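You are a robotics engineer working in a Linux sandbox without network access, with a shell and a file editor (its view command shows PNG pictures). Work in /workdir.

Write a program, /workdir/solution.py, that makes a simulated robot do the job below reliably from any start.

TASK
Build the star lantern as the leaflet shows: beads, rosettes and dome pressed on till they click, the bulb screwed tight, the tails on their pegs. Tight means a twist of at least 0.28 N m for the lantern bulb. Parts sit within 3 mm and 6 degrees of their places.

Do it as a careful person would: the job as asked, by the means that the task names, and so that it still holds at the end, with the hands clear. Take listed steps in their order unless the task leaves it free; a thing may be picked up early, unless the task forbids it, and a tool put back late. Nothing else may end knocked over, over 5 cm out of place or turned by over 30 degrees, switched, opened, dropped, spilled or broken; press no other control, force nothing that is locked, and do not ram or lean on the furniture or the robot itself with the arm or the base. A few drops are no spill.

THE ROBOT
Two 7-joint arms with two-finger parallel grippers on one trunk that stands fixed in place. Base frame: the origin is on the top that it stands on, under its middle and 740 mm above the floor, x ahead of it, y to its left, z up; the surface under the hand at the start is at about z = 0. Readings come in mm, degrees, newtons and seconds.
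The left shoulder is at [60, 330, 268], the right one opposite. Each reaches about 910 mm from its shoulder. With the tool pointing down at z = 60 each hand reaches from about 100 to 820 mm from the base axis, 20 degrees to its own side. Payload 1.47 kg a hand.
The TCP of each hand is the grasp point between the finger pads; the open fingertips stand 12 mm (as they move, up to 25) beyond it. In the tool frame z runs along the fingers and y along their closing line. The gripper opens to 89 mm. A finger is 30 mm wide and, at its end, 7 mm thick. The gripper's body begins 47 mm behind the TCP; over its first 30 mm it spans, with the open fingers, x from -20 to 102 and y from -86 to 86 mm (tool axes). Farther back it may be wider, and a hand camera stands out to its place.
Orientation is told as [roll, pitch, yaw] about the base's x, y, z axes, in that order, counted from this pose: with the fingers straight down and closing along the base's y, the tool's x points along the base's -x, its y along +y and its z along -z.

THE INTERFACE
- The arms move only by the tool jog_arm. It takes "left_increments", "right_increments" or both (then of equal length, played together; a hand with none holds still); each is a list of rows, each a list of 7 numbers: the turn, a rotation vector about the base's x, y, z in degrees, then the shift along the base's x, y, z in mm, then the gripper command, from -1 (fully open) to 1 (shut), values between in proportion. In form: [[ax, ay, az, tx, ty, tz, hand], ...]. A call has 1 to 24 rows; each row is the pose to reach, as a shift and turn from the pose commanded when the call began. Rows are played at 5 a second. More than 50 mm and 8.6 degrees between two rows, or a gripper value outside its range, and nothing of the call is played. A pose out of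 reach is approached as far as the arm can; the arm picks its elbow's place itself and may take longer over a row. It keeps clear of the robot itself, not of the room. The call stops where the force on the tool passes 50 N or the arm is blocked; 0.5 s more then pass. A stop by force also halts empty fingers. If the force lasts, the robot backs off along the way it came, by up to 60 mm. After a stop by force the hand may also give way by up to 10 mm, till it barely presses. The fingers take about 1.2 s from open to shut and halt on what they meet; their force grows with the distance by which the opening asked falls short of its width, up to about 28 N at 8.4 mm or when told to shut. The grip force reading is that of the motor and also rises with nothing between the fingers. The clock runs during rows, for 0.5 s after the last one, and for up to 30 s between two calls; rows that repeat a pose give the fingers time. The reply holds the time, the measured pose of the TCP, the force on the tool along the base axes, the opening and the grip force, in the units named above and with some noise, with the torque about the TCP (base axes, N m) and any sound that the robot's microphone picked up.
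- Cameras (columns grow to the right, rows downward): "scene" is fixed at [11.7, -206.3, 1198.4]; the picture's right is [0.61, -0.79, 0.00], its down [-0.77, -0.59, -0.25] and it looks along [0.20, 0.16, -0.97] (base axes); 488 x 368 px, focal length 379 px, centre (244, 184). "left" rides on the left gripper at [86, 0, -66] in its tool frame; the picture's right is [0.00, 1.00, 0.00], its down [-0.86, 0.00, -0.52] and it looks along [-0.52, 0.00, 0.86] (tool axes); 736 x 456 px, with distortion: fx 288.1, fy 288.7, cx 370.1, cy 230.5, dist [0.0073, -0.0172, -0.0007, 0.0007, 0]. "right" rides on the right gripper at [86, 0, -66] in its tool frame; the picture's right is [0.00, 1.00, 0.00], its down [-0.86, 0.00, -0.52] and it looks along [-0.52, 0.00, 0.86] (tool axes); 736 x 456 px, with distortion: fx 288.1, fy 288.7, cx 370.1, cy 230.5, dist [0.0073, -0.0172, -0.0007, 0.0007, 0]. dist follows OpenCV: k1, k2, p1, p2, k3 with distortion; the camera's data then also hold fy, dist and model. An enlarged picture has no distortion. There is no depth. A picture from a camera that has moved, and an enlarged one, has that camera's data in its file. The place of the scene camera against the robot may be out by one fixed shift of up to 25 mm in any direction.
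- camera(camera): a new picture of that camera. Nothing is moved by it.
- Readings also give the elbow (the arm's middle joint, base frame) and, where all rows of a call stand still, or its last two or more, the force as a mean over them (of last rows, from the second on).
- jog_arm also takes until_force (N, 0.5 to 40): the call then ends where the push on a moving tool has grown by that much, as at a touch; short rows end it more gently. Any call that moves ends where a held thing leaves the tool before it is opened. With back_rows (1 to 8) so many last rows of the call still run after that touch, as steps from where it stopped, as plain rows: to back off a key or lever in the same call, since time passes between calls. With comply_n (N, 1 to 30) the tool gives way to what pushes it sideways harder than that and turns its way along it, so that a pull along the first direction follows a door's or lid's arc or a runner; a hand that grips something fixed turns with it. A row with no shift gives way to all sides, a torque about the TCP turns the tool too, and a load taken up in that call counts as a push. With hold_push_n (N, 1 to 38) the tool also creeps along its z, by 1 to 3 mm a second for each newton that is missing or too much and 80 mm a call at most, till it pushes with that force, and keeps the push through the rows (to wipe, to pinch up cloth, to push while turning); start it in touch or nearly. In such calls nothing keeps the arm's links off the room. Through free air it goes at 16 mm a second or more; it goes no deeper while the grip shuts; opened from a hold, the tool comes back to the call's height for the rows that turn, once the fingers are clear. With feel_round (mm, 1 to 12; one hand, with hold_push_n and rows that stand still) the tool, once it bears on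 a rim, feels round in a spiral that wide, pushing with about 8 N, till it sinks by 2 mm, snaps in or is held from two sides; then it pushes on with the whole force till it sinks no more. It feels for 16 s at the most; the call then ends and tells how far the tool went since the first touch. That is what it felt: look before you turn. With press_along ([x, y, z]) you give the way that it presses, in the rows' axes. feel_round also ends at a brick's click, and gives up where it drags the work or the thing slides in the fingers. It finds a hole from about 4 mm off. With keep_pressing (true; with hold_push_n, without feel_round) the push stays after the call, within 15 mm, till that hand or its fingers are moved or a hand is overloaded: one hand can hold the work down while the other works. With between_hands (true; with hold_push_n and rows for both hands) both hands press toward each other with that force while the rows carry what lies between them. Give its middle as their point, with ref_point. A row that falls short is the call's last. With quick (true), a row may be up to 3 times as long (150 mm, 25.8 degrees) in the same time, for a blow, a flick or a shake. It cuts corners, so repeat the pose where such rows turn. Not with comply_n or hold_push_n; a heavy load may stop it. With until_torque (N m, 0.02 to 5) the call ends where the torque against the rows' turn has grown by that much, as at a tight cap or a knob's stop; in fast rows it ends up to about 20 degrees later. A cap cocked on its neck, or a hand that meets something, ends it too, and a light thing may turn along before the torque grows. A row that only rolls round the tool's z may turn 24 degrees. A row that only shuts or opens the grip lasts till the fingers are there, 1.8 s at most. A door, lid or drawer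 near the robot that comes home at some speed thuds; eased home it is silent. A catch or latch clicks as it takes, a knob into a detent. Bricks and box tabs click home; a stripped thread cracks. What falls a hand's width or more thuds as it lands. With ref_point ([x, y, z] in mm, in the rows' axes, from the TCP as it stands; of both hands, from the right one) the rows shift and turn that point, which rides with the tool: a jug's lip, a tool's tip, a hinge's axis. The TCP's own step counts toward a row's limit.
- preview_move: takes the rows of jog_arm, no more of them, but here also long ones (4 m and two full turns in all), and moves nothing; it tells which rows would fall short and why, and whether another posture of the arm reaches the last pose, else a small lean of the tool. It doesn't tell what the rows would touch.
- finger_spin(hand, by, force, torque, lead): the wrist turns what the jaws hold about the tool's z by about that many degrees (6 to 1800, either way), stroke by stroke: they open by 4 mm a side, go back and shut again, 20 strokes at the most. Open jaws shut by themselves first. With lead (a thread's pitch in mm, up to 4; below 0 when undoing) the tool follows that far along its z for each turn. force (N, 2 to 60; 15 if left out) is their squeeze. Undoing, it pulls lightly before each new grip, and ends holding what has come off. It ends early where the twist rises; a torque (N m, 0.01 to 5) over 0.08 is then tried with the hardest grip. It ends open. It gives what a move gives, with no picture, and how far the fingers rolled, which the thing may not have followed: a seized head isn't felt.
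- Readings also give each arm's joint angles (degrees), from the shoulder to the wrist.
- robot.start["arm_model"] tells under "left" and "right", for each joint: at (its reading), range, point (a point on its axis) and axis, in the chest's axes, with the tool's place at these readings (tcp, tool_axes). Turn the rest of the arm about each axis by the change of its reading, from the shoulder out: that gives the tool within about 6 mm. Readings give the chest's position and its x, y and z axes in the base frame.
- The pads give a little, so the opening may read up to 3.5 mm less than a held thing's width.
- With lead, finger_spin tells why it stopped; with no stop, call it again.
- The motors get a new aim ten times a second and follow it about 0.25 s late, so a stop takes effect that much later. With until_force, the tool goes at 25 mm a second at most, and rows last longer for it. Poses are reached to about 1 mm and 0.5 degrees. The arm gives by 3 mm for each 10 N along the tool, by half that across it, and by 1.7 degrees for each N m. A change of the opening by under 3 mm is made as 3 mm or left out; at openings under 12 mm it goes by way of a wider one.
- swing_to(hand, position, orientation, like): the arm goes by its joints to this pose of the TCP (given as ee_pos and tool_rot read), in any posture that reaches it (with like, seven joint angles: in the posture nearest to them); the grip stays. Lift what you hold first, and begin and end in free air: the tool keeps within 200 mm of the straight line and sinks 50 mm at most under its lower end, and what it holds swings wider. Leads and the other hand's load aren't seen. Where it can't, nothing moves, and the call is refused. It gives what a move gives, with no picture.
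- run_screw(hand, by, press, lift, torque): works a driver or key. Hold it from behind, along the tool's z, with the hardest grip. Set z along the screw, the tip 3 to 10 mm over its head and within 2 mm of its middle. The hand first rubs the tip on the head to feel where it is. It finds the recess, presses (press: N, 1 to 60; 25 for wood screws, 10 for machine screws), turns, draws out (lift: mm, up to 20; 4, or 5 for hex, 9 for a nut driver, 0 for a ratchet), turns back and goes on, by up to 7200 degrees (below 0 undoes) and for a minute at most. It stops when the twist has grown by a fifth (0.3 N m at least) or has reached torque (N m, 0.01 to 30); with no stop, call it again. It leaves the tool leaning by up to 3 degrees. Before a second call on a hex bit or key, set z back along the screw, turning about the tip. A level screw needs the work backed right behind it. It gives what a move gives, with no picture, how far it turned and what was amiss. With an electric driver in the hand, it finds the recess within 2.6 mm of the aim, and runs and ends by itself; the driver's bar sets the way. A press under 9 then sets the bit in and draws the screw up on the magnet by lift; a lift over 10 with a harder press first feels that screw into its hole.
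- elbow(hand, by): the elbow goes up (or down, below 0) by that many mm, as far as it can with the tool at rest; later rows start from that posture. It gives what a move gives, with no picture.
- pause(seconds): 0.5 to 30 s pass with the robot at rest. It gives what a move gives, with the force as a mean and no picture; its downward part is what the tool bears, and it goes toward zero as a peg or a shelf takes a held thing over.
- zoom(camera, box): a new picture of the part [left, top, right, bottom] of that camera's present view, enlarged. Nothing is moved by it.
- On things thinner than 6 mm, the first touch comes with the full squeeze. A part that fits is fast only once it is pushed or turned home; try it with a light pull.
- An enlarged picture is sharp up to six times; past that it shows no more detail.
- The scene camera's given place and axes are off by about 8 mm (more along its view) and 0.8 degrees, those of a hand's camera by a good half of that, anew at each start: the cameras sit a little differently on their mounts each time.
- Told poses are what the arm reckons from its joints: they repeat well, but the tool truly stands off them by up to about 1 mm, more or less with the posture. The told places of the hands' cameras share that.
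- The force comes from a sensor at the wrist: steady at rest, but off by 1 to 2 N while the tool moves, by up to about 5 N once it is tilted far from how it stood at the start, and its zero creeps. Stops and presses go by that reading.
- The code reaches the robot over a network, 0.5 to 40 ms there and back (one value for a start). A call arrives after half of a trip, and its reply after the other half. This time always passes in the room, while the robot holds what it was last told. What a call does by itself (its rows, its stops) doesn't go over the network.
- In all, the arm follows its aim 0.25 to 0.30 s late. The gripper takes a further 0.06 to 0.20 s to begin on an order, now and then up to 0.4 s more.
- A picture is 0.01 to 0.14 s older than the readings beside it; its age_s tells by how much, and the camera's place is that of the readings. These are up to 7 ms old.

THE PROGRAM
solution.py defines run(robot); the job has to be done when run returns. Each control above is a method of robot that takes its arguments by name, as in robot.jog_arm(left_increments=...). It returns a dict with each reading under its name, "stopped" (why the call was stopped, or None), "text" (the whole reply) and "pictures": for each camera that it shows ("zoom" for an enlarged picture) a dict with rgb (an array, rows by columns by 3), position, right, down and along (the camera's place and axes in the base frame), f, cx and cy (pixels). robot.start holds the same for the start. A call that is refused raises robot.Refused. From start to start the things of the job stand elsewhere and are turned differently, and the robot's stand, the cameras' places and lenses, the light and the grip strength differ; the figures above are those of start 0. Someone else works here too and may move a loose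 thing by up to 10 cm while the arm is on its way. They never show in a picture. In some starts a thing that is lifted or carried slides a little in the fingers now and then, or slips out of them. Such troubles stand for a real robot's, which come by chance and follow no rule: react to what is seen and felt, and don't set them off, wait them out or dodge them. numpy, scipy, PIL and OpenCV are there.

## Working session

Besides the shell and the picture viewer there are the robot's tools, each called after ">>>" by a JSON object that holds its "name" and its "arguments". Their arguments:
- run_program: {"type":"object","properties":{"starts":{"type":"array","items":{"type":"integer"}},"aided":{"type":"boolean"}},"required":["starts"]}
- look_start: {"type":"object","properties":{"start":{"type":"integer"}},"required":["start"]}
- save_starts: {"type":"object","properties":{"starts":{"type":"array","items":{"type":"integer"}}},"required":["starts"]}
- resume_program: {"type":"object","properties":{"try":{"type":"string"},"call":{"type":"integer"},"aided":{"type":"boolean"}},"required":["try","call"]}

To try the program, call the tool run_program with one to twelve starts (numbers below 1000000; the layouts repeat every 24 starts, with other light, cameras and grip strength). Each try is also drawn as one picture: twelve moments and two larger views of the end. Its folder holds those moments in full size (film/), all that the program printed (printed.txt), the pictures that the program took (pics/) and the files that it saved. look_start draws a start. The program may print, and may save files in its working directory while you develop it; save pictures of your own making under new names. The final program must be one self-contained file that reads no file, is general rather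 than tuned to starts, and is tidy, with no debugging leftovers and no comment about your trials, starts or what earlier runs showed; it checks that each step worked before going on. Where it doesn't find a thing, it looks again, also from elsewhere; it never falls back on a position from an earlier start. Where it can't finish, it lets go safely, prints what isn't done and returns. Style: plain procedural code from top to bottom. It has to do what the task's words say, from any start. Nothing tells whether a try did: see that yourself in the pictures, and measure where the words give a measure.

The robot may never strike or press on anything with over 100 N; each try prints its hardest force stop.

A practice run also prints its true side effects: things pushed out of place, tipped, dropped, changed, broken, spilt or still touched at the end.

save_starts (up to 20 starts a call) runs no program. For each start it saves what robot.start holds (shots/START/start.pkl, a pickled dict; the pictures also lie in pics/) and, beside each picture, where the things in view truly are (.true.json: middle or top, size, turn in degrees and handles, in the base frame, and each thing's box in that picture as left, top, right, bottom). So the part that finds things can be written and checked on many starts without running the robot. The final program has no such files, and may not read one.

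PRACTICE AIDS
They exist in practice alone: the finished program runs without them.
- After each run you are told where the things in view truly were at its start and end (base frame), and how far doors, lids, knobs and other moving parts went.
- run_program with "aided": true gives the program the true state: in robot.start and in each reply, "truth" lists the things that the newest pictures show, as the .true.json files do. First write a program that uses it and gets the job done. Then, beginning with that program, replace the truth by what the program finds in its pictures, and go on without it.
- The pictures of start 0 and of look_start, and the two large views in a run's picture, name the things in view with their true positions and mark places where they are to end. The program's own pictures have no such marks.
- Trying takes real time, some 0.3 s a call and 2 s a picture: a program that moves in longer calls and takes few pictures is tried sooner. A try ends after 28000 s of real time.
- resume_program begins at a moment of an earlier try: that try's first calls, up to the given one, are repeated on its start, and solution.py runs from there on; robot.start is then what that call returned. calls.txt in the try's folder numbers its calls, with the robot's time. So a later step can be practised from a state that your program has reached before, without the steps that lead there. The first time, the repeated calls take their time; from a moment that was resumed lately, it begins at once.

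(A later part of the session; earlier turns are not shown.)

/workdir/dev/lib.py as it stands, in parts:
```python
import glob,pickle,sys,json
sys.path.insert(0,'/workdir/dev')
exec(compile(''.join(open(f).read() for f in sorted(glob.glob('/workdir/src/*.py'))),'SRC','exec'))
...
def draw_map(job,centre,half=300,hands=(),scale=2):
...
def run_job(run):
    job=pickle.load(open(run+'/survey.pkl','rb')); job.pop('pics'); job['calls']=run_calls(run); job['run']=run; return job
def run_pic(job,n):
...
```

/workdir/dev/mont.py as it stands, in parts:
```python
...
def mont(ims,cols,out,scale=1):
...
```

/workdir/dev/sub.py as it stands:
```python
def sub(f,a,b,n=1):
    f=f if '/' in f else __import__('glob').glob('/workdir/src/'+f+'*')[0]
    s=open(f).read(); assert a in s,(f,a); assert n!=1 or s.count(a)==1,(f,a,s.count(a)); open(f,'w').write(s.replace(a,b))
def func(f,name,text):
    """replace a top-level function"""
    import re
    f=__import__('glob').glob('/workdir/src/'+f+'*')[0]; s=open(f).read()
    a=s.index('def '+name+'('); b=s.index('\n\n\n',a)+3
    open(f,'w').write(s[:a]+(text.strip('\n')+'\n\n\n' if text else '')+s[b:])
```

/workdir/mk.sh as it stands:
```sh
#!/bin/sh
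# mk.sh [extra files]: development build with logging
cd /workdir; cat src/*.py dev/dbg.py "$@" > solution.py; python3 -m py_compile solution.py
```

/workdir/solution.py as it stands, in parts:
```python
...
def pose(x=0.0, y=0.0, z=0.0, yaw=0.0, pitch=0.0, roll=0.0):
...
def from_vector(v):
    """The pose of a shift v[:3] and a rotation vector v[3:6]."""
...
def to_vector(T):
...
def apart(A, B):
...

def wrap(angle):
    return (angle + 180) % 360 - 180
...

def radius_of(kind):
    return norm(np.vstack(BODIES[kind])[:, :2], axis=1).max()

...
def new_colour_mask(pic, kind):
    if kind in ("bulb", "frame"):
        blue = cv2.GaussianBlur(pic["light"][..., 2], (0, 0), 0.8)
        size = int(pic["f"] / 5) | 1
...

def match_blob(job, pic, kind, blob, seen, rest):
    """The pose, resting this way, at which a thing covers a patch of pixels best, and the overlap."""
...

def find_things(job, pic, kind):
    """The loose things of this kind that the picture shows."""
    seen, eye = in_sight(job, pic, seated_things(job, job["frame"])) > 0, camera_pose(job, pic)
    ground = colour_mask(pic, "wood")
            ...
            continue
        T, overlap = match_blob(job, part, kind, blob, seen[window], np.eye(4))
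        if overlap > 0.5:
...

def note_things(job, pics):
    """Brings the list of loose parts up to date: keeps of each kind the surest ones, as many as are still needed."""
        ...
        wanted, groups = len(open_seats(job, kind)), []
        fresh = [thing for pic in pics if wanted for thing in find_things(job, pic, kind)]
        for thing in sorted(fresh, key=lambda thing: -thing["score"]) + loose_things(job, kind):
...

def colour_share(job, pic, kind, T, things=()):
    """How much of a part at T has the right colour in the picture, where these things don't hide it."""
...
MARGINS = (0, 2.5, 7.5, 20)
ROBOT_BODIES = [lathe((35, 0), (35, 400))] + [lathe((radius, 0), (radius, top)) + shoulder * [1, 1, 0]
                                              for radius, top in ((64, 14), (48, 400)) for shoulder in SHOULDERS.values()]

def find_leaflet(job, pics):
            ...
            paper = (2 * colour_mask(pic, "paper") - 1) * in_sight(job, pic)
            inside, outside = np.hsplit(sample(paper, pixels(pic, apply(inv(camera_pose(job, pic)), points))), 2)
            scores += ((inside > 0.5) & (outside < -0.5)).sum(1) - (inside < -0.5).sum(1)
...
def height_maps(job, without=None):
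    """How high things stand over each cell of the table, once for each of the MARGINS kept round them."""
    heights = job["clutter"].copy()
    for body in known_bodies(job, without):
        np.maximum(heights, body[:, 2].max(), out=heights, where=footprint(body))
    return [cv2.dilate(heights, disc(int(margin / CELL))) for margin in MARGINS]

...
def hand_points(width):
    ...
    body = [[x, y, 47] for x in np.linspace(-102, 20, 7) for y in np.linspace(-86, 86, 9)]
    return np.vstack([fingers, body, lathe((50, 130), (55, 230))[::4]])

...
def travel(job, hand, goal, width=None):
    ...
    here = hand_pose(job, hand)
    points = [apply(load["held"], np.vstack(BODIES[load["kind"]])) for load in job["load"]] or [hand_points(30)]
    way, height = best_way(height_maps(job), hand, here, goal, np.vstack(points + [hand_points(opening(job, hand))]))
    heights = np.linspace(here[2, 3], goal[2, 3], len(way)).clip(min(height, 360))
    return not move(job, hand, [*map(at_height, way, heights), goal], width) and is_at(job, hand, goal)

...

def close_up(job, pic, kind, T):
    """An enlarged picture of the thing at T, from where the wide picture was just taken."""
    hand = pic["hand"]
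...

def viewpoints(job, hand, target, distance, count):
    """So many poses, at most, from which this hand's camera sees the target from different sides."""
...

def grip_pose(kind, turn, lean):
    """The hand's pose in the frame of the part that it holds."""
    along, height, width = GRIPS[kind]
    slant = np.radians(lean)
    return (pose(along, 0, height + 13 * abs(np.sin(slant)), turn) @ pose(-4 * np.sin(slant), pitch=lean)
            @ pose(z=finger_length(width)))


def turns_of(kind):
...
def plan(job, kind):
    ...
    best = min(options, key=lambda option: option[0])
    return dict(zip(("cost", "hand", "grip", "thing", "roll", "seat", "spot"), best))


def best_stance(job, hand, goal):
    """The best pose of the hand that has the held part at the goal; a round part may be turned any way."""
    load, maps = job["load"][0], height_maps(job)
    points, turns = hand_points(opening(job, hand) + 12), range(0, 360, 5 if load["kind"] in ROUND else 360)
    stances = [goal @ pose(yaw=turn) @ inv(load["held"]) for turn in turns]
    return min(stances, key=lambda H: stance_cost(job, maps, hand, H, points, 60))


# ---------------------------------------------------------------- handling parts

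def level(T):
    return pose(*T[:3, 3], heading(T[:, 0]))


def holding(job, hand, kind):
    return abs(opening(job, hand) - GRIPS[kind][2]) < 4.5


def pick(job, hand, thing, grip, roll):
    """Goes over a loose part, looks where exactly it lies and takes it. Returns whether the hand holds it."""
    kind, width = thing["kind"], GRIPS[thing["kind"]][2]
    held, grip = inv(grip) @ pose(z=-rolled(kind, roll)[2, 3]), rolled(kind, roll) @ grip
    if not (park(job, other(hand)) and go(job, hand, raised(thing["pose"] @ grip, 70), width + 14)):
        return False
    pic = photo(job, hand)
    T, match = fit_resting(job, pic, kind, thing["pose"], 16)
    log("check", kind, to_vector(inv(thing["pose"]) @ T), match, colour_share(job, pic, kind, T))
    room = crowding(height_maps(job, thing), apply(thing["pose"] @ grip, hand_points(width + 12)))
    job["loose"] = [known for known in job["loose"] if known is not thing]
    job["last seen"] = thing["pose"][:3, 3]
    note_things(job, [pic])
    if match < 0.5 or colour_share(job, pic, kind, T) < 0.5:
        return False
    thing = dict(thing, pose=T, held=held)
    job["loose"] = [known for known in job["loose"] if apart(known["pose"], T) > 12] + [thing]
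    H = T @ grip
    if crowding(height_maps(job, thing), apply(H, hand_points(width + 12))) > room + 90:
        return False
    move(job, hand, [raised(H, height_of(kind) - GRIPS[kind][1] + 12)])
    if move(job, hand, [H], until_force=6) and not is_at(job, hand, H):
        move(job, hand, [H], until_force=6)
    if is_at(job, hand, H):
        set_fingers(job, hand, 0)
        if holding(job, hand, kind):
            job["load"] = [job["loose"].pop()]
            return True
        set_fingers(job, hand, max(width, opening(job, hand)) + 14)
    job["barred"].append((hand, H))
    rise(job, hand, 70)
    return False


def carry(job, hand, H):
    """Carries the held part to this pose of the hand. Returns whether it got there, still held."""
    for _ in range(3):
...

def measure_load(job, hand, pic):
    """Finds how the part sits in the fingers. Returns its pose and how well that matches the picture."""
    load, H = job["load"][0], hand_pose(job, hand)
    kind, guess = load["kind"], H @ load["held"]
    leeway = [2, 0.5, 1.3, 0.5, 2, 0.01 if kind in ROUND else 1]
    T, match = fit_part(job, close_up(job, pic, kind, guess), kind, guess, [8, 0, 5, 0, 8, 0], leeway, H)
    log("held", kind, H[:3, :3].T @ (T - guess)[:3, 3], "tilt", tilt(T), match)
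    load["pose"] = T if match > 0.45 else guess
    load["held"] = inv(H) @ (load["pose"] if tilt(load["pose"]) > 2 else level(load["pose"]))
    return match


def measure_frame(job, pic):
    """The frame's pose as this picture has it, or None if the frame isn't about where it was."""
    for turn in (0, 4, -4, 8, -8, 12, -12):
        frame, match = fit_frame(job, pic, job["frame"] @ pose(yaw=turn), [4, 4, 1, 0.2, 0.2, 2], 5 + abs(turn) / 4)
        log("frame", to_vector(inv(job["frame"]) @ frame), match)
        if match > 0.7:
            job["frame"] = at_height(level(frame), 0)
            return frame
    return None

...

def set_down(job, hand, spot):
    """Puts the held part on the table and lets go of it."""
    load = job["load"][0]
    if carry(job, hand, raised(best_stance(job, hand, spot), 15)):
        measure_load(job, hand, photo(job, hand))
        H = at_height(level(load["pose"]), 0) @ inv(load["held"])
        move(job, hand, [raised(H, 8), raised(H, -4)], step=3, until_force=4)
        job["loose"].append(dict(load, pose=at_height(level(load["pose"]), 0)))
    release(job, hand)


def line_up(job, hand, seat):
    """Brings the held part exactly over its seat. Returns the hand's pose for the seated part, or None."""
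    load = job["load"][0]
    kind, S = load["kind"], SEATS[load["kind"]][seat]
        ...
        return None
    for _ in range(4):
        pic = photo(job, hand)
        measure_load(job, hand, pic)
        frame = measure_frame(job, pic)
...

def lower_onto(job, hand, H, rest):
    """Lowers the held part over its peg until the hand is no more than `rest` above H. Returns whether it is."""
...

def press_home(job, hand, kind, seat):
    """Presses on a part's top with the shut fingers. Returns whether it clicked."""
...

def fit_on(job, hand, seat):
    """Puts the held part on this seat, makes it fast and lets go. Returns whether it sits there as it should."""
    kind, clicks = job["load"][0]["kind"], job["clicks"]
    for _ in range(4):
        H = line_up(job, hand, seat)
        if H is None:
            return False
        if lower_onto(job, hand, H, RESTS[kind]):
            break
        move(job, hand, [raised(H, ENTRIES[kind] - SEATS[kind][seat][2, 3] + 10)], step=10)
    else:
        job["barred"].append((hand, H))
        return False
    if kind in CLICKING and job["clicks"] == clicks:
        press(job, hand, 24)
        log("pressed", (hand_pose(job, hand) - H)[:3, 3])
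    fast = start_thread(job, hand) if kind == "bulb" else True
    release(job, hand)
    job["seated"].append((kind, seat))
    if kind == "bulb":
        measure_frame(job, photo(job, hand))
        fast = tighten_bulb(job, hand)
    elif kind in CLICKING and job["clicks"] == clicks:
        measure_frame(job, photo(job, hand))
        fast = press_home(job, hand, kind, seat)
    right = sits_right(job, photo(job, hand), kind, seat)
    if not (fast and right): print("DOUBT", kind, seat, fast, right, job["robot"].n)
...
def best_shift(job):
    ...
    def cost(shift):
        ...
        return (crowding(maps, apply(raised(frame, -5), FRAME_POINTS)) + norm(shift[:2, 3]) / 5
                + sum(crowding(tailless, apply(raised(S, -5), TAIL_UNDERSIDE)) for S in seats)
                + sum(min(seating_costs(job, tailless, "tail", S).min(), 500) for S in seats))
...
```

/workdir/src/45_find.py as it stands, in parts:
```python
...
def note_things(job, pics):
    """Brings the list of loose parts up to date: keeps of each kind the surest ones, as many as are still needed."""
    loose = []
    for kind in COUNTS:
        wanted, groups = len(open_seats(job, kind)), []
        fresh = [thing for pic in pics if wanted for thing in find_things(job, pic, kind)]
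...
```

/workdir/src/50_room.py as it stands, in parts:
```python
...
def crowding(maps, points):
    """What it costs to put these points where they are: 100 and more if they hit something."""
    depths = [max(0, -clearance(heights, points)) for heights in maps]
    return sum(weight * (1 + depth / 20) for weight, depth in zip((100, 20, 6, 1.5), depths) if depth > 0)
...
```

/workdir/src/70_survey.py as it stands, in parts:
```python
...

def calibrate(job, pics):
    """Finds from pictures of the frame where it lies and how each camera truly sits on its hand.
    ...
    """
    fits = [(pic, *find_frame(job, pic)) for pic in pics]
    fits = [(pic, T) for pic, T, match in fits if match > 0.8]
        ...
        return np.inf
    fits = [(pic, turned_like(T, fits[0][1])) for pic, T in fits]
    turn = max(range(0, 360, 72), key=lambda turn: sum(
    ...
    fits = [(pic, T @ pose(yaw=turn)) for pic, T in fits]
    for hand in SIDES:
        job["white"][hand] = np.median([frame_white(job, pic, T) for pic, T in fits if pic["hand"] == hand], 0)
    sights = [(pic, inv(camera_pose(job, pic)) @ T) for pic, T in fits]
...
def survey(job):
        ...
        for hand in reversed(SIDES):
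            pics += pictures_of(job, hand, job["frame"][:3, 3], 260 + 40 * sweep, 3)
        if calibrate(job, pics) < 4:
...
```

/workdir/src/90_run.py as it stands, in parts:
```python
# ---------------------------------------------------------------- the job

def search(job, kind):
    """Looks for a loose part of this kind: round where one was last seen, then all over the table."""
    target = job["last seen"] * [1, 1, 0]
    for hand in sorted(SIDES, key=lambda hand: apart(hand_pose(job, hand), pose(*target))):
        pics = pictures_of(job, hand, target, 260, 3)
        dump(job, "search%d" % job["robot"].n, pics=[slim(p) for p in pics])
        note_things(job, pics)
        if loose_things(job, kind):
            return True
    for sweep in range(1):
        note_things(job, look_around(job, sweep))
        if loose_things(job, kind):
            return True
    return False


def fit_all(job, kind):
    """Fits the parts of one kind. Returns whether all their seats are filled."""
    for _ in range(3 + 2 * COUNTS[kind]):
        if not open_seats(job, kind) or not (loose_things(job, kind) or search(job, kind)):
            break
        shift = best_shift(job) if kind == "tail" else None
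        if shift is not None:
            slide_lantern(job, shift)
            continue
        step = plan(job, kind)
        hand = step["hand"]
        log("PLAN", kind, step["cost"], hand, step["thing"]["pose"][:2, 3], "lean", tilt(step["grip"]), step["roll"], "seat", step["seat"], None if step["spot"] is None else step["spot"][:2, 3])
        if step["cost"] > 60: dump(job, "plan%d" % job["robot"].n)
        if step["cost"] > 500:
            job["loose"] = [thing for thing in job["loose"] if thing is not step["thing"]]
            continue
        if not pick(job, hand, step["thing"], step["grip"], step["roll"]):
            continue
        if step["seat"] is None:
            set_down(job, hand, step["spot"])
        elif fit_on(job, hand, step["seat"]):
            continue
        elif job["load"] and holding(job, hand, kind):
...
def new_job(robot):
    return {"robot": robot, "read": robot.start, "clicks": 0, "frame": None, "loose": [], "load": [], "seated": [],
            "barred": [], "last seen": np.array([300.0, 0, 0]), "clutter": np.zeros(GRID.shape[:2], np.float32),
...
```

View /workdir/pics/a.png

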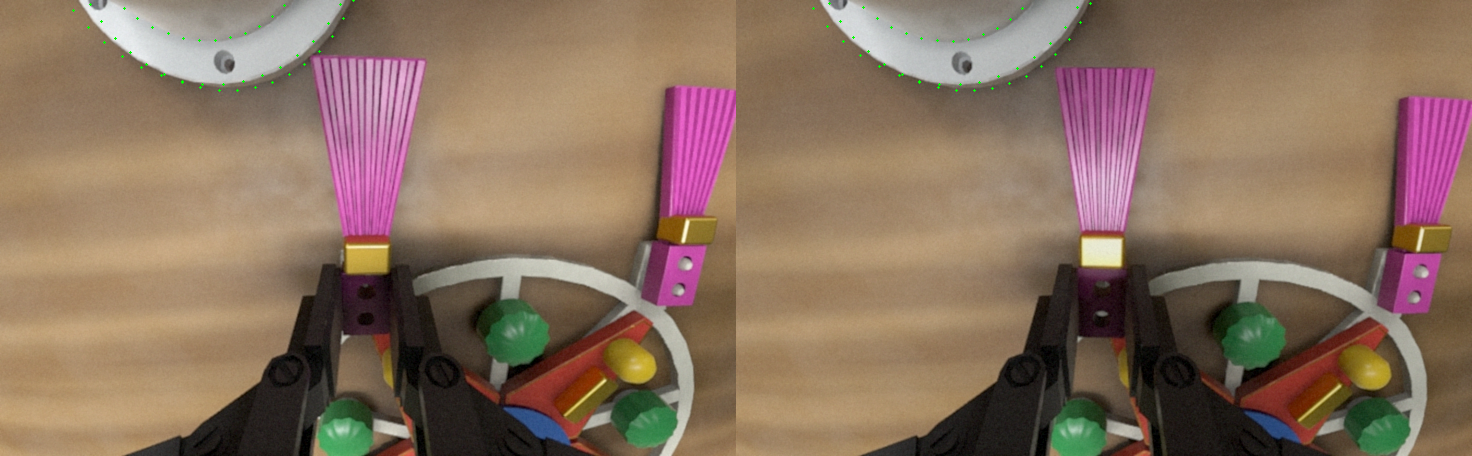

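```bash
cd /workdir && cp -r src src_bak1 && python3 - <<'E'
import sys,re,glob; sys.path.insert(0,'/workdir/dev')
from sub import *
sub('20','''def radius_of(kind):
    return norm(np.vstack(BODIES[kind])[:, :2], axis=1).max()''','''def corners_of(kind):
    return np.vstack( BODIES[kind])


def radius_of(kind):
    return norm(np.vstack(BODIES[kind])[:, :2], axis=1).max()''')
for f in glob.glob('src/*.py'):
    s=open(f).read(); s=s.replace('np.vstack(BODIES[kind])','corners_of(kind)').replace('np.vstack( BODIES','np.vstack(BODIES').replace('np.vstack(BODIES[load["kind"]])','corners_of(load["kind"])'); open(f,'w').write(s)
sub('10','''def wrap(''','''def level(T):
    return pose(*T[:3, 3], heading(T[:, 0]))


def wrap(''')
sub('30','''    if kind in ("bulb", "frame"):
''','''    if kind == "bulb":
        around = cv2.medianBlur(np.uint8(255 * sat), min(int(pic["f"] / 2.5), 254) | 1) / 255
        return colour_mask(pic, "frame") | ((sat < 0.6 * around.clip(0, 0.45)) & (val > 0.12))
    if kind == "frame":
''')
sub('45','''def find_things(job, pic, kind):
    """The loose things of this kind that the picture shows."""
    seen, eye = in_sight(job, pic, seated_things(job, job["frame"])) > 0, camera_pose(job, pic)''','''def find_things(job, pic, kind, known):
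    """The upright loose things of this kind that the picture shows besides the known ones."""
    seen, eye = in_sight(job, pic, seated_things(job, job["frame"]) + known) > 0, camera_pose(job, pic)''')
func('45','match_blob','''
def middle_of(mask):
    return np.argwhere(mask).mean(0)[::-1]


def match_blob(job, pic, kind, blob, seen):
    """The upright pose at which a thing covers a patch of pixels best, and the overlap."""
    bodies = [BULB_TOP] if kind == "bulb" else BODIES[kind]
    to_camera, corners = inv(camera_pose(job, pic)), np.vstack(bodies)
    middle = (corners.max(0) + corners.min(0)) / 2
    aim = point_at(job, pic, middle_of(blob), middle[2])
    tried = []
    for yaw in [0] if kind in ROUND else range(0, 360, 10):
        T = pose(*aim, yaw) @ pose(*-middle)
        for _ in range(3):
            cover = shadow(pic, bodies, to_camera @ T) & seen
            tried.append((T, (cover & blob).sum() / (cover | blob).sum()))
            if tried[-1][1] < 0.3:
                break
            T = pose(*aim - point_at(job, pic, middle_of(cover), middle[2])) @ T
    return max(tried, key=lambda entry: entry[1])
''')
sub('45','seen[window], np.eye(4))','seen[window])')
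sub('45','def note_things(job, pics):','def note_things(job, pics, known=()):')
sub('45','find_things(job, pic, kind)]','find_things(job, pic, kind, list(known))]')
func('45','colour_share','''
def colour_share(job, pic, kind, T):
    """How much of a part at T has the right colour in the picture."""
    bodies = [BULB_TOP] if kind == "bulb" else BODIES[kind]
    cover = shadow(pic, bodies, inv(camera_pose(job, pic)) @ T) & (in_sight(job, pic) > 0)
    return colour_mask(pic, kind)[cover].sum() / max(cover.sum(), 30)
''')
sub('50','''ROBOT_BODIES = [lathe((35, 0), (35, 400))] + [lathe((radius, 0), (radius, top)) + shoulder * [1, 1, 0]
                                              for radius, top in ((64, 14), (48, 400)) for shoulder in SHOULDERS.values()]''','''ROBOT_BODIES = [lathe((35, 0), (35, 400))] + [lathe((64, 0), (64, 400)) + at * [1, 1, 0] for at in SHOULDERS.values()]''')
sub('50','''    heights = job["clutter"].copy()
''','''    heights = job["clutter"].copy()
    for body in bodies_of(thing for thing in job["loose"] if thing is without):
        heights[grown(footprint(body), 4)] = 0
''')
sub('50','lathe((50, 130), (55, 230))[::4]])','lathe((50, 130), (55, 230))[::4], [120, 0, WRIST]])')
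sub('60','''    return not move(job, hand, [*map(at_height, way, heights), goal], width) and is_at(job, hand, goal)''','''    stopped = move(job, hand, [*map(at_height, way, heights), goal], width, step=20 if job["load"] else 40)
    return not stopped and is_at(job, hand, goal)''')
sub('60','''def close_up(job, pic, kind, T):
    """An enlarged picture of the thing at T, from''','''def close_up(job, pic, points):
    """An enlarged picture of these points, from''')
sub('60','apply(inv(camera_pose(job, pic)) @ T, corners_of(kind)))','apply(inv(camera_pose(job, pic)), points))')
func('60','viewpoints','''
def viewpoints(job, hand, target, distance, least_slant):
    """Up to three poses from which this hand's camera sees the target from different sides."""
    maps, points, views, chosen = height_maps(job), hand_points(89), [], []
    for yaw, (pitch, slant) in itertools.product(range(0, 360, 15), ((0, least_slant), (-10, 35), (-25, 50), (15, 10))):
        eye = apply(pose(*target, yaw, -slant), [0, 0, distance])
        H = pose(*eye, yaw, pitch) @ pose(*-(DOWN @ MOUNT)[:3, 3])
        if reach_margin(hand, H) > 5 and not crowding(maps, apply(raised(H, -15), points)):
            views.append((abs(arm_state(hand, H)[3] - 180) / 100 + abs(pitch), H))
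    for _, H in sorted(views, key=lambda view: view[0]):
        if len(chosen) < 3 and all(norm(to_vector(inv(H) @ earlier)[3:]) > 80 for earlier in chosen):
            chosen.append(H)
    return sorted(chosen, key=lambda H: arm_state(hand, H)[3])
''')
func('60','pictures_of','''
def pictures_of(job, target, distance, slant=30, hands=SIDES):
    """Pictures of a place from several sides, taken one by one by the hand that sees it best."""
    views = {hand: viewpoints(job, hand, target, distance, slant) for hand in hands}
    hand = min(hands, key=lambda hand: (-len(views[hand]), abs(norm(target - SHOULDERS[hand]) - 450)))
    for H in views[hand]:
        if park(job, other(hand)) and go(job, hand, H):
            yield photo(job, hand)
''')
sub('70','pictures_of(job, hand, job["frame"][:3, 3], 260 + 40 * sweep, 3)','pictures_of(job, job["frame"][:3, 3], 260 + 40 * sweep, 15, [hand])')
sub('70','''def calibrate(job, pics):''','''def frame_sightings(job, pics):
    """The pictures that show the frame well, each with the frame's pose in it; together they tell where its tabs are."""
    fits = [(pic, *find_frame(job, pic)) for pic in pics]
    fits = [(pic, T) for pic, T, match in fits if match > 0.8]
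    fits = [(pic, T @ pose(yaw=72 * round(heading((inv(T) @ fits[0][1])[:, 0]) / 72))) for pic, T in fits]
    turn = max(range(0, 360, 72), key=lambda turn: sum(
        fit_frame(job, pic, T @ pose(yaw=turn), [2, 2, 2, 0.3, 0.3, 1], 1)[1] for pic, T in fits))
    return [(pic, T @ pose(yaw=turn)) for pic, T in fits]


def calibrate(job, pics):''')
s=open('src/70_survey.py').read(); a=s.index('    fits = [(pic, *find_frame',s.index('def calibrate')); b=s.index('    for hand in SIDES:\n        job["white"]')
s=s[:a]+'''    fits = frame_sightings(job, pics)
    if {pic["hand"] for pic, _ in fits} != set(SIDES):
        return np.inf
'''+s[b:]; open('src/70_survey.py','w').write(s)
func('70','turned_like','')
open('src/72_stray.py','w').write('''# ---------------------------------------------------------------- things that have moved or fallen

def searches(job, place):
    """Sets of pictures that look for something: first round this place, then all over the table."""
    yield list(pictures_of(job, place * [1, 1, 0], 280, 20))
    for sweep in range(len(SWEEPS)):
        yield look_around(job, sweep)


def search_frame(job):
    """Finds the frame again after it has been moved."""
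    for pics in searches(job, job["frame"][:3, 3]):
        fits = frame_sightings(job, pics)
        if fits:
            _, nearest = min(fits, key=lambda fit: apart(fit[0]["told"], fit[1]))
            log("refound", to_vector(inv(job["frame"]) @ nearest))
            if apart(nearest, job["frame"]) > 12:
                job["home"] = nearest
            job["frame"], job["frame lost"] = at_height(level(nearest), 0), False
            return


def stray_places(job, pics, kind):
    """Places where the pictures agree on a small patch of this kind's colour and nothing is known to be."""
    cells, levels = GRID[::2, ::2], [z for z in (5, 10, 16, 23, 31, 42, 55) if z > height_of(kind) / 4]
    heights = height_maps(dict(job, clutter=job["clutter"] * (job["clutter"] > 45)))[1][::2, ::2]
    votes, places = np.zeros((*heights.shape, len(levels)), np.float32), []
    for pic in pics:
        vote = (colour_mask(pic, kind) - 0.45) * in_sight(job, pic, things_like(job, kind))
        for k, z in enumerate(levels):
            points = apply(inv(camera_pose(job, pic)), np.dstack([cells, 0 * heights + z]))
            votes[..., k] += sample(vote, pixels(pic, points)) * (z > heights + 1)
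    patch = cv2.blur(votes.clip(0), (3, 3)).max(2)
    patch -= cv2.blur(patch, (31, 31)) + norm(cells - job["last seen"][:2], axis=2) / 5000
    while patch.max() > 0.3 and len(places) < 3:
        at = np.unravel_index(patch.argmax(), patch.shape)
        places.append(np.r_[cells[at], np.average(levels, weights=votes[at].clip(0) + 0.001)])
        patch[norm(cells - cells[at], axis=2) < radius_of(kind) + 25] = 0
    return places


def things_like(job, kind):
    return [thing for thing in job["loose"] + seated_things(job, job["frame"]) if thing["kind"] == kind]


def crossing(job, pics, masks):
    """The point nearest to the rays through the middles of these patches of pixels."""
    weights, total = np.diag([0, 0, 0.001]), np.array([0, 0, 0.01])
    for pic, mask in zip(pics, masks):
        eye = camera_pose(job, pic)[:3, 3]
        ray = point_at(job, pic, middle_of(mask), 0) - eye
        across = np.eye(3) - np.outer(ray, ray) / (ray @ ray)
        weights, total = weights + across, total + across @ eye
    return np.linalg.solve(weights, total)


def patch_at(job, pic, kind, place):
    """The picture at half its size, with the patch of this kind's colour at the place and the pixels that count."""
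    seen = in_sight(job, pic, things_like(job, kind)) > 0
    count, labels = cv2.connectedComponents(np.uint8(~bridged(~colour_mask(pic, kind), 4) & seen))
    near = shadow(pic, [lathe((9, -9), (9, 9))], inv(camera_pose(job, pic)) @ pose(*place))
    patch = binary_fill_holes(labels == 1 + np.bincount(labels[near], minlength=count + 1)[1:].argmax())[::2, ::2]
    return dict(pic, shape=patch.shape, patch=patch, seen=seen[::2, ::2], f=pic["f"] / 2, fy=pic["f"] / 2,
                cx=pic["cx"] / 2 + 0.25, cy=pic["cy"] / 2 + 0.25)


def fit_any_way(job, pics, kind, place):
    """The pose of a part at this place, whichever way up it lies, and how well it covers its colour in the pictures."""
    views = [view for view in (patch_at(job, pic, kind, place) for pic in pics) if view["patch"].sum() > 50]
    middle = (corners_of(kind).max(0) + corners_of(kind).min(0)) / 2

    def covers(T):
        return [shadow(view, BODIES[kind], inv(camera_pose(job, view)) @ T) & view["seen"] for view in views]

    def overlap(T):
        return np.mean([np.count_nonzero(cover & view["patch"]) / np.count_nonzero(cover | view["patch"])
                        for cover, view in zip(covers(T), views)])

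    def centred(T):
        shown = covers(T)
        return pose(*aim - crossing(job, views, shown)) @ T if all(map(np.any, shown)) else T

    def refined(T):
        for step in (2, 2, 2, 1, 1, 1, 0.5, 0.5):
            for change in np.diag([1, 1, 1, 4, 4, 4]) * step:
                T = max((T @ pose(*middle) @ from_vector(s * change) @ pose(*-middle) for s in (0, 1, -1)), key=overlap)
        return T

    if not views:
        return pose(*place), 0.0
    aim = crossing(job, views, [view["patch"] for view in views])
    slants = [(pitch, 0) for pitch in range(0, 181, 30)] if kind in ROUND else [(0, 0), (25, 0), (-25, 0), (0, 40),
                                                                                (0, -40), (0, 180)]
    tried = [max((centred(pose(*aim, yaw, *slant) @ pose(*-middle)) for yaw in range(0, 360, 15)), key=overlap)
             for slant in slants]
    T = max(map(refined, tried), key=overlap)
    flat = at_height(level(T @ pose(*middle)) @ pose(*-middle), 0)
    log("anyway", kind, T[:3, 3], tilt(T), overlap(T), overlap(flat), len(views))
    return (flat if overlap(flat) > overlap(T) - 0.05 else T), overlap(T)


def search_part(job, kind):
    """Looks for a part of this kind that has gone missing, and finds out how it lies."""
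    reach = norm(np.ptp(corners_of(kind), axis=0)) / 2
    for pics in searches(job, job["last seen"]):
        for place in stray_places(job, pics, kind):
            near = [close_up(job, pic, place + lathe((reach, 0))) for pic in pictures_of(job, place, 210)]
            dump(job, "stray%d" % job["robot"].n, pics=[slim(p) for p in near], kind=kind, place=place)
            T, overlap = fit_any_way(job, near, kind, place)
            if overlap > 0.62:
                job["loose"].append({"kind": kind, "pose": T, "score": 3.0})
                return
        dump(job, "search%d" % job["robot"].n, pics=[slim(p) for p in pics[:3]], kind=kind)


''')
func('75','grip_pose','''
def grip_pose(kind, turn, lean):
    """The hand's pose in the frame of the part that it holds."""
    along, height, width = GRIPS[kind]
    slant = np.sin(np.radians(lean))
    return (pose(along, 0, height + 13 * abs(slant), turn) @ pose(np.clip(-9 * slant, -6, 6), pitch=lean)
            @ pose(z=finger_length(width)))
''')
sub('75','''    return dict(zip(("cost", "hand", "grip", "thing", "roll", "seat", "spot"), best))
''','''    return dict(zip(("cost", "hand", "grip", "thing", "roll", "seat", "spot"), best))


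def plan_righting(job, thing):
    """The move that takes a part from wherever it has fallen and puts it down as nearly upright as the hand can."""
    kind, maps, options = thing["kind"], height_maps(job, thing), []
    points = hand_points(GRIPS[kind][2] + 12)
    for turn, lean in itertools.product(range(0, 360, 5 if kind in ROUND else 180), range(-174, 181, 6)):
        H, left_over = thing["pose"] @ grip_pose(kind, turn, lean), lean - np.clip(lean, -30, 60)
        if tilt(H) < 62 and abs(H[2, 1]) < 0.6:
            askew = abs(left_over) * (3 if kind == "bulb" else 0.3) + 30 * abs(H[2, 1])
            options += [(stance_cost(job, maps, hand, raised(H, lift), points, 70) + askew + lift ** 2 / 2, hand,
                         inv(thing["pose"]) @ raised(H, lift), pose(pitch=-left_over) @ pose(yaw=-turn))
                        for hand in SIDES for lift in (0, 3, 6, 9) if lift < height_of(kind) / 2 - 2]
    if not options:
        return {"cost": np.inf, "thing": thing}
    cost, hand, grip, rest = min(options, key=lambda option: option[0])
    corners = apply(rest, corners_of(kind))
    rest, maps = pose(*-corners[:, :2].mean(0), -corners[:, 2].min()) @ rest, height_maps(job)
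    spots = [pose(*spot, 0, yaw) @ rest for spot in free_spots(maps, kind, job["frame"])[:30] for yaw in range(0, 360, 15)]
    spot = min(spots, key=lambda T: stance_cost(job, maps, hand, T @ grip, points, 70) + apart(T, job["frame"]) / 100)
    return {"cost": cost, "hand": hand, "grip": grip, "thing": thing, "roll": 0, "seat": None, "spot": spot}
''')
sub('75','''    stances = [goal @ pose(yaw=turn) @ inv(load["held"]) for turn in turns]''','''    stances = [pose(*goal[:3, 3], turn) @ pose(*-goal[:3, 3]) @ goal @ inv(load["held"]) for turn in turns]''')
func('80','level','')
func('80','pick','''
def pick(job, hand, thing, grip, roll):
    """Goes over a loose part, looks where exactly it lies and takes it. Returns whether the hand holds it."""
    kind, width = thing["kind"], GRIPS[thing["kind"]][2]
    held, grip = inv(grip) @ pose(z=-rolled(kind, roll)[2, 3]), rolled(kind, roll) @ grip
    if not (park(job, other(hand)) and go(job, hand, raised(thing["pose"] @ grip, 70), width + 14)):
        return False
    pic, points = photo(job, hand), hand_points(width + 12)
    T, match = fit_resting(job, pic, kind, thing["pose"], 16)
    colour = colour_share(job, pic, kind, T)
    log("check", kind, to_vector(inv(thing["pose"]) @ T), match, colour)
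    room = crowding(height_maps(job, thing), apply(thing["pose"] @ grip, points))
    job["loose"] = [known for known in job["loose"] if known is not thing]
    job["last seen"] = thing["pose"][:3, 3]
    if match + colour < 1.15 or min(match, colour) < 0.25:
        return False
    thing, H = dict(thing, pose=T, held=held), T @ grip
    note_things(job, [pic], [thing])
    job["loose"].append(thing)
    if crowding(height_maps(job, thing), apply(H, points)) > room + 90:
        return False
    clear = apply(T, corners_of(kind))[:, 2].max() + 10 - apply(H, points)[:, 2].min()
    move(job, hand, [raised(H, min(clear, 65))])
    if move(job, hand, [H], until_force=6) and not is_at(job, hand, H):
        move(job, hand, [H], until_force=6)
    if is_at(job, hand, H):
        set_fingers(job, hand, 0)
        if holding(job, hand, kind):
            job["load"] = [job["loose"].pop()]
            return True
        set_fingers(job, hand, max(width, opening(job, hand)) + 14)
    job["loose"].pop()
    job["barred"].append((hand, H))
    rise(job, hand, 70)
    return False
''')
func('80','measure_load','''
def measure_load(job, hand, pic):
    """Finds how the part sits in the fingers, where it may have slid."""
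    load, H = job["load"][0], hand_pose(job, hand)
    kind, guess = load["kind"], H @ load["held"]
    pic, leeway = close_up(job, pic, apply(guess, corners_of(kind))), [2, 1.5, 1.3, 0.5, 2, 0.01 if kind in ROUND else 1]
    load["pose"], best = guess, 0.4
    for reach in ([1.5, 1.5, 0, 0, 0, 0], [8, 0, 5, 0, 8, 0], [12, 0, 10, 0, 24, 0]):
        T, match = fit_part(job, pic, kind, guess, reach, np.maximum(leeway, np.array(reach) / 5), H)
        if match > best + 0.05:
            load["pose"], best = T, match
        if best > 0.8:
            break
    log("held", kind, H[:3, :3].T @ (load["pose"] - guess)[:3, 3], "tilt", tilt(load["pose"]), best)
    load["held"] = inv(H) @ (load["pose"] if tilt(load["pose"]) > 2 else level(load["pose"]))
''')
sub('80','''            job["frame"] = at_height(level(frame), 0)
            return frame
    return None''','''            job["frame"], job["frame lost"] = at_height(level(frame), 0), False
            return frame
    job["frame lost"] = True
    return None''')
func('80','set_down','''
def set_down(job, hand, spot):
    """Puts the held part on the table at this pose, or else where the hand is, and lets go of it."""
    load = job["load"][0]
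    kind, upright = load["kind"], tilt(spot) < 1
    if holding(job, hand, kind) and carry(job, hand, raised(best_stance(job, hand, spot), 15)):
        measure_load(job, hand, photo(job, hand))
        load["pose"] = at_height(level(load["pose"]) if upright else load["pose"], spot[2, 3])
        move(job, hand, [raised(load["pose"] @ inv(load["held"]), 10)], step=6)
    if holding(job, hand, kind):
        lowest = apply(hand_pose(job, hand) @ load["held"], corners_of(kind))[:, 2].min()
        move(job, hand, [raised(hand_pose(job, hand), -lowest - 4)], step=3, until_force=4)
    release(job, hand)
''')
sub('80','''        pic = photo(job, hand)
        measure_load(job, hand, pic)
        frame = measure_frame(job, pic)
        if frame is None or not holding(job, hand, kind):
            return None
''','''        pic = photo(job, hand)
        frame = measure_frame(job, pic)
        if frame is None or not holding(job, hand, kind):
            return None
        measure_load(job, hand, pic)
''')
sub('80','''    for _ in range(4):
        pic = photo(job, hand)
''','''    for _ in range(4):
        pic, load["pose"] = photo(job, hand), hand_pose(job, hand) @ load["held"]
''')
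func('80','lower_onto','''
def lower_onto(job, hand, H):
    """Lowers the held part over its peg, feeling for the peg if need be. Returns whether it went on."""
    kind = job["load"][0]["kind"]
    for force in (4, 8, None):
        if not holding(job, hand, kind):
            break
        if force:
            move(job, hand, [raised(H, -3)], step=3, until_force=force)
        else:
            move(job, hand, [hand_pose(job, hand)] * 2, hold_push_n=9, feel_round=3)
        log("touch" if force else "felt", (hand_pose(job, hand) - H)[:3, 3])
        if hand_pose(job, hand)[2, 3] < H[2, 3] + RESTS[kind]:
            return holding(job, hand, kind)
    return False
''')
func('80','press_home','''
def press_home(job, kind, seat):
    """Presses on a part's top with the shut fingers. Returns whether it clicked."""
    clicks, maps = job["clicks"], height_maps(job)
    top = job["frame"] @ SEATS[kind][seat] @ pose(z=height_of(kind) + 12)
    stances = [(hand, top @ pose(yaw=turn, pitch=lean) @ pose(z=finger_length(0)))
               for hand in SIDES for turn in turns_of(kind) for lean in LEANS[:5]]
    hand, H = min(stances, key=lambda stance: stance_cost(job, maps, *stance, hand_points(0), 30) + tilt(stance[1]))
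    if park(job, other(hand)) and go(job, hand, raised(H, 10), 0):
        set_fingers(job, hand, 0)
        move(job, hand, [raised(H, -14)], step=3, until_force=4)
        if hand_pose(job, hand)[2, 3] < H[2, 3] - 2:
            press(job, hand, 34)
        rise(job, hand, 60)
    return job["clicks"] > clicks
''')
func('80','fit_on','''
def fit_on(job, hand, seat):
    """Puts the held part on this seat, presses it if it is to click, and lets go. Returns whether it got there."""
    kind, clicks = job["load"][0]["kind"], job["clicks"]
    for _ in range(3):
        H = line_up(job, hand, seat) if holding(job, hand, kind) else None
        if H is None:
            return False
        if lower_onto(job, hand, H) or job["clicks"] > clicks:
            break
        rise(job, hand, H[2, 3] + ENTRIES[kind] - SEATS[kind][seat][2, 3] + 10 - hand_pose(job, hand)[2, 3])
    else:
        job["barred"].append((hand, H))
        return False
    if kind in CLICKING and job["clicks"] == clicks:
        press(job, hand, 24)
        log("pressed", (hand_pose(job, hand) - H)[:3, 3])
    if kind == "bulb":      # after its first turn it stands in the socket by itself
        command(job, "finger_spin", hand=hand, by=400, force=15, torque=0.07, lead=3)
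    release(job, hand)
    job["seated"].append((kind, seat))
    right = sits_right(job, photo(job, hand), kind, seat)
    if job["clicks"] > clicks if kind in CLICKING else right and kind != "bulb":
        job["done"].append((kind, seat))
    return True
''')
func('85','start_thread','')
func('85','tighten_bulb','''
def bulb_gap(job, hand):
    """How far the bulb stands over its seat."""
    pic = photo(job, hand)
    frame = measure_frame(job, pic)
    S = (job["frame"] if frame is None else frame) @ SEATS["bulb"][0]
    pic = close_up(job, pic, apply(S, corners_of("bulb")))
    T, match = fit_part(job, pic, "bulb", raised(S, 3), [0, 0, 6, 0, 0, 0], [0.3, 0.3, 9, 0.3, 0.3, 0.01])
    log("gap", T[2, 3] - S[2, 3], match)
    return T[2, 3] - S[2, 3]


def tighten_bulb(job):
    """Screws the bulb tight with one hand while the other holds the frame. Returns whether it is tight."""
    maps, points = height_maps(job), hand_points(40)
    stances = [(hand, raised(job["frame"] @ SEATS["bulb"][0] @ grip_pose("bulb", turn, 0), 4))
               for hand in SIDES for turn in turns_of("bulb")]
    hand, H = min(stances, key=lambda stance: stance_cost(job, maps, stance[0], raised(stance[1], 40), points, 20)
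                  + arm_state(*stance)[1] / 200)
    tight = False
    if park(job, other(hand)) and go(job, hand, raised(H, 50), 42) and hold_frame(job, other(hand)):
        frame = measure_frame(job, photo(job, hand))
        for attempt in range(0 if frame is None else 2):
            H[:2, 3] = job["frame"][:2, 3]
            if move(job, hand, [raised(H, 35), H], until_force=8):
                break
            if attempt:     # it went tight too early, so it is cocked: back it out and start again
                command(job, "finger_spin", hand=hand, by=-300, force=28, lead=-3)
            command(job, "finger_spin", hand=hand, by=1100, force=28, torque=0.36, lead=3)
            tight = "rose to the torque" in job["read"]["text"]
            set_fingers(job, hand, 42)
            move(job, hand, [raised(H, 50)])
            if not tight or bulb_gap(job, hand) < 2.5:
                break
        move(job, hand, [raised(H, 50)])
    rise(job, other(hand), 30)
    park(job, other(hand))
    return tight
''')
sub('87','+ sum(crowding(tailless,','+ sum(3 * crowding(tailless,')
open('src/90_run.py','w').write('''# ---------------------------------------------------------------- the job

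def secure(job, kind, seat):
    """Looks again at a part that has been put on: makes it fast if it sits right, else counts it as missing."""
    job["last seen"] = (job["frame"] @ SEATS[kind][seat])[:3, 3]
    if not any(sits_right(job, pic, kind, seat) for pic in pictures_of(job, job["last seen"], 220, 15)):
        if not job["frame lost"]:
            job["seated"].remove((kind, seat))
    elif kind in CLICKING:
        if not (press_home(job, kind, seat) or press_home(job, kind, seat)):
            print(f"No click was heard from a {kind}, though it sits in its place and was pressed.")
        job["done"].append((kind, seat))
    elif kind != "bulb" or tighten_bulb(job):
        job["done"].append((kind, seat))


def move_part(job, kind):
    """Moves one loose part of this kind on: to a seat if it can, else to a spot where it lies better."""
    fallen = [thing for thing in loose_things(job, kind) if tilt(thing["pose"]) > 1 or thing["pose"][2, 3] > 1]
    step = plan_righting(job, fallen[0]) if fallen else plan(job, kind)
    if step["cost"] > 60: dump(job, "plan%d" % job["robot"].n)
    if step["cost"] > 500:
        log("NOPLAN", kind)
        job["loose"] = [thing for thing in job["loose"] if thing is not step["thing"]]
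        job["last seen"] = step["thing"]["pose"][:3, 3]
        return
    hand = step["hand"]
    log("PLAN", kind, step["cost"], hand, step["thing"]["pose"][:2, 3], "lean", tilt(step["grip"]), step["roll"], "seat", step["seat"], None if step["spot"] is None else step["spot"][:2, 3])
    if not pick(job, hand, step["thing"], step["grip"], step["roll"]):
        return
    load = job["load"][0]
    if step["seat"] is None:
        set_down(job, hand, step["spot"])
        if not fallen and apart(load["pose"], step["spot"]) < 20:
            job["loose"].append(load)
    elif not fit_on(job, hand, step["seat"]):
        set_down(job, hand, step["thing"]["pose"])


def fit_all(job, kind):
    """Fits all parts of one kind. Returns whether they are in their places and fast."""
    fruitless = 0
    for _ in range(12 + 6 * COUNTS[kind]):
        unsure = [seat for seat in range(COUNTS[kind]) if (kind, seat) in set(job["seated"]) - set(job["done"])]
        wanted, known = len(open_seats(job, kind)), len(loose_things(job, kind))
        if not (unsure or wanted) or fruitless > 2:
            break
        if job["frame lost"]:
            search_frame(job)
            fruitless += job["frame lost"]
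        elif unsure:
            secure(job, kind, unsure[0])
        elif known < wanted and not (known and fruitless):
            search_part(job, kind)
            fruitless += len(loose_things(job, kind)) == known
        elif not (kind == "tail" and make_room(job)):
            move_part(job, kind)
    return all((kind, seat) in job["done"] for seat in range(COUNTS[kind]))


def new_job(robot):
    return {"robot": robot, "read": robot.start, "clicks": 0, "frame": None, "frame lost": False, "loose": [],
            "load": [], "seated": [], "done": [], "barred": [], "last seen": np.array([300.0, 0, 0]),
            "clutter": np.zeros(GRID.shape[:2], np.float32), "grip": dict.fromkeys(SIDES, -1.0),
            "fix": dict.fromkeys(SIDES, np.eye(4)), "white": dict.fromkeys(SIDES, 1.0)}


def run(robot):
    job = new_job(Spy(robot))
    job["robot"].job = job
    try:
        if survey(job):
            for kind in COUNTS:
                if not fit_all(job, kind):
                    break
                dump(job, "after_" + kind, call=job["robot"].n)
        else:
            print("The lantern's frame wasn't found.")
    except robot.Refused as refusal:
        print("The robot refused a move:", refusal)
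    for hand in SIDES:
        if job["load"] and job["grip"][hand] == 1:
            set_down(job, hand, at_height(level(job["load"][0]["pose"]), 0))
    for hand in SIDES:
        park(job, hand)
    left = [f"{count} x {kind}" for kind in COUNTS
            if (count := sum((kind, seat) not in job["done"] for seat in range(COUNTS[kind])))]
    print("Not fitted: " + ", ".join(left) if left else "The lantern is built.")


''')
func('87','slide_lantern','''
def make_room(job):
    """Slides the lantern over the table by its dome if its tails need room. Returns whether it set about that."""
    shift = best_shift(job)
    if shift is None or job["slides"] > 2:
        return False
    job["slides"] += 1
    maps, dome = height_maps(job, "lantern"), job["frame"] @ SEATS["dome"][0]
    _, hand, grip = best_grip("dome", *(seating_costs(job, maps, "dome", T) for T in (dome, shift @ dome)))
    there = park(job, other(hand)) and go(job, hand, raised(dome @ grip, 55), 70)
    if there and measure_frame(job, photo(job, hand)) is not None:
        H = job["frame"] @ SEATS["dome"][0] @ grip
        if not move(job, hand, [raised(H, 45), H], until_force=8):
            set_fingers(job, hand, GRIPS["dome"][2] - 5)
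            move(job, hand, [shift @ H], step=4, until_force=12)
            job["frame"] = pose(*(hand_pose(job, hand) - H)[:2, 3]) @ job["frame"]
            set_fingers(job, hand, 70)
        rise(job, hand, 60)
        measure_frame(job, photo(job, hand))
    return True
''')
sub('90','"clicks": 0, ','"clicks": 0, "slides": 0, ')
E
cat > dev/drop.py <<'E'
# fault injection: let go of parts in mid-carry (practice of the recovery only)
import random as _rnd
DROP_P=dict(point=.35,bead=.6,collar=.5,rosette=.45,bulb=.9,dome=.9,tail=.6)
_Spy=Spy
class Spy(_Spy):
    def jog_arm(s,**kw):
        f=_Spy.__getattr__(s,'jog_arm'); job=s.__dict__.get('job'); key=next(k for k in kw if 'incr' in k); rows=kw[key]
        if job and job['load'] and len(kw)==1 and len(rows)>8:
            ld=job['load'][0]; tag=(ld['kind'],len(job['seated'])); seen=s.__dict__.setdefault('seen',{})
            if tag not in seen: seen[tag]=_rnd.randint(2,38) if _rnd.random()<DROP_P[ld['kind']] else 10**6
            k=seen[tag]; seen[tag]-=len(rows)
            if len(rows)<24 and k<1000: k=min(k,len(rows)-4)
            if k<len(rows):
                seen[tag]=10**6; k=min(max(k,0),len(rows)-3); g=1-2*(GRIPS[ld['kind']][2]+14)/89
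                log('DROP',ld['kind']); f(**{key:rows[:k]+[r[:6]+[g] for r in rows[k:k+3]]})
                r=f(**{key:[[0,0,0,0,0,25,g],[0,0,0,0,0,50,g],[0,0,0,0,0,50,g],[0,0,0,0,0,50,1],[0,0,0,0,0,50,1]]}); r['stopped']='the held thing left the tool'; return r
        return f(**kw)
E
./mk.sh dev/drop.py; cd dev; python3 t18.py; python3 -m pyflakes ../solution.py 2>&1 | head
```

```text
/workdir/runs/013_start0 0.028398752212524414
4.243600585706124 0
/workdir/runs/013_start14 0.026787757873535156
3.7518872664583527 0
shift [24.  8.] 1738.6086327800504 10.14336453677593
/workdir/runs/013_start19 0.9216535091400146
21.528386054016735 None
/workdir/runs/013_start22 0.025294065475463867
8.661422619767489 1
/workdir/runs/013_start6 0.026720762252807617
4.158678889080936 0
/workdir/runs/013_start8 0.023082256317138672
5.145261018829367 0
python3.13: No module named pyflakes
```

```bash
cd /workdir && python3 - <<'E'
import sys; sys.path.insert(0,'/workdir/dev')
from sub import *
sub('45','wanted, groups = len(open_seats(job, kind)), []','wanted, groups = len(open_seats(job, kind)) - sum(thing["kind"] == kind for thing in known), []')
sub('45','''    """Brings the list of loose parts up to date: keeps of each kind the surest ones, as many as are still needed."""''','''    """Brings the list of loose parts up to date: keeps the surest ones, as many as are needed besides the known ones."""''')
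E
./mk.sh dev/drop.py; cd dev; python3 t11.py | sed 's/([0-9]*s)//g'
```

```text
0 20 11s po1 po2 po2 po0 po2 co1 ta1 ta2 be2 ro1 be1 ro3 be1 ro1 be2
 poR2 poL3 poL3 poL54* poR3 poL70* poR5 beR3 beR3 beR6 beR11 beR21 coL3 roR10 roR11 roR11 roR14 roR20 buR1 doR4 taL4 taL5
14 20 9s po1 po2 po2 po1 po1 co1 ta1 ta2 be0 ro0 be2 ro1 be1 ro1 be1 ro1
 poL3 poR3 poR4 poR5 poL41 beR2 beR3 beR3 beR3 beR5 coL3 roR10 roR10 roR11 roR11 roR20 buR12* buR1 doR10 taL4 taL22* taL14
19 20 10s po1 po0 po1 po1 po1 co1 ta2 ta2 be2 ro1 be1 ro3 be1 ro1 be2
 poL3 poL3 poR3 poL4 poL4 beR3 beR3 beR3 beR3 beR12 coL3 roR10 roR11 roR11 roR11 roR597* roR11 buR0 doR4 taL22* taL4 taL379* taR325* taR325* taR325* taR325* taR325* taR325* taR325* taR325* taR325*
22 20 8s po2 po1 po5 po3 po2 co1 ta2 ta1 be4 ro1 be2 ro3 be1 ro4 be1 ro3
 poL3 poL3 poL3 poL5 poL62 beL3 beL6 beL12 beL14 beL16 coL3 roL10 roL11 roL13 roL13 roL38* roL11 buL0 doL4 taL9 taL142* taL3
6 20 11s po2 po2 po1 po0 po1 co1 ta0 ta0 be2 ro2 be2 ro1 be1 ro0 be1
 poR3 poL3 poL4 poL7 poL28* poR3 beR3 beR3 beR3 beR4 beR23 coL3 roR10 roR12 roR13 roR16 roR35* roL10 buR20* buR1 doR7 taL4 taR14
8 20 8s po1 po1 po2 po1 po2 co2 ta1 ta1 be1 ro1 be1 ro1 be1 ro2 be0
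 poL3 poL3 poL3 poL4 poL20* poL3 beL2 beL3 beL5 beL5 beL11 coL3 roL10 roL10 roL11 roL11 roL11 buL0 doL14 taL5 taL307* taR7
```

```bash
cd /workdir/dev; cat > t25.py <<'E'
from lib import *
ims=[]
for s,kind in ((19,'rosette'),(22,'tail'),(8,'tail')):
    f='/workdir/runs/013_start%d'%s
    job=pickle.load(open(f+'/survey.pkl','rb')); pics=[prepared(p,p['hand'],p['width'],job['white'][p['hand']]) for p in job.pop('pics')]
    job.update(loose=[],load=[],seated=[],barred=[]); note_things(job,pics); job['clutter']=map_clutter(job,pics)
    ks=list(COUNTS); job['loose']=[t for t in job['loose'] if ks.index(t['kind'])>=ks.index(kind)]
    pickle.dump(job,open('J%d.pkl'%s,'wb'))
    for t in loose_things(job,kind):
        maps=height_maps(job,t); best=[]
        for roll in ([0] if kind in ROUND else ROLLS):
            c=grip_costs(job,maps,kind,t['pose']@rolled(kind,roll),70); h,l,u=np.unravel_index(c.argmin(),c.shape); best.append((c.min(),roll,h,l,u))
        c,roll,h,l,u=min(best)
        if c>60:
            H=t['pose']@rolled(kind,roll)@grip_pose(kind,turns_of(kind)[u],LEANS[l]); P=hand_points(GRIPS[kind][2]+12)
            print(s,to_vector(t['pose']),c,roll,h,LEANS[l],reach_margin(list(SIDES)[h],H),[(p,apply(H,p)) for p in P if clearance(maps[0],apply(H,p[None]))<0][:3])
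            ims.append(draw_map(job,t['pose'][:2,3],200,[apply(H,P)]))
mont(ims,3,'/workdir/pics/a.png',1)
E
python3 t25.py
```

```text
19 [  64.87 -410.56    0.      0.      0.     -0.  ] 565.1917756956016 0 1 -35 22.776207924800474 []
22 [604.89 891.21   0.     0.    -0.   -22.07] 75.52746470771149 12 0 28 9.606758433010327 []
8 [ 315.56  958.72    0.     -0.      0.   -141.3 ] 230.19424442679912 12 0 44 53.690179011996435 [(array([-15.  , -38.  ,  13.67]), array([275.2 , 986.59,  43.69])), (array([-10.  , -38.  ,  13.67]), array([272.84, 983.78,  40.29])), (array([ -5.  , -38.  ,  13.67]), array([270.49, 980.97,  36.89]))]
```

```bash
cd /workdir && python3 - <<'E'
import sys; sys.path.insert(0,'/workdir/dev')
from sub import *
sub('50','depths = [max(0, -clearance(heights, points)) for heights in maps]','depths = np.clip([-clearance(heights, points) for heights in maps], 0, [400, 30, 30, 30])')
E
./mk.sh dev/drop.py
```

```text
(no output)
```

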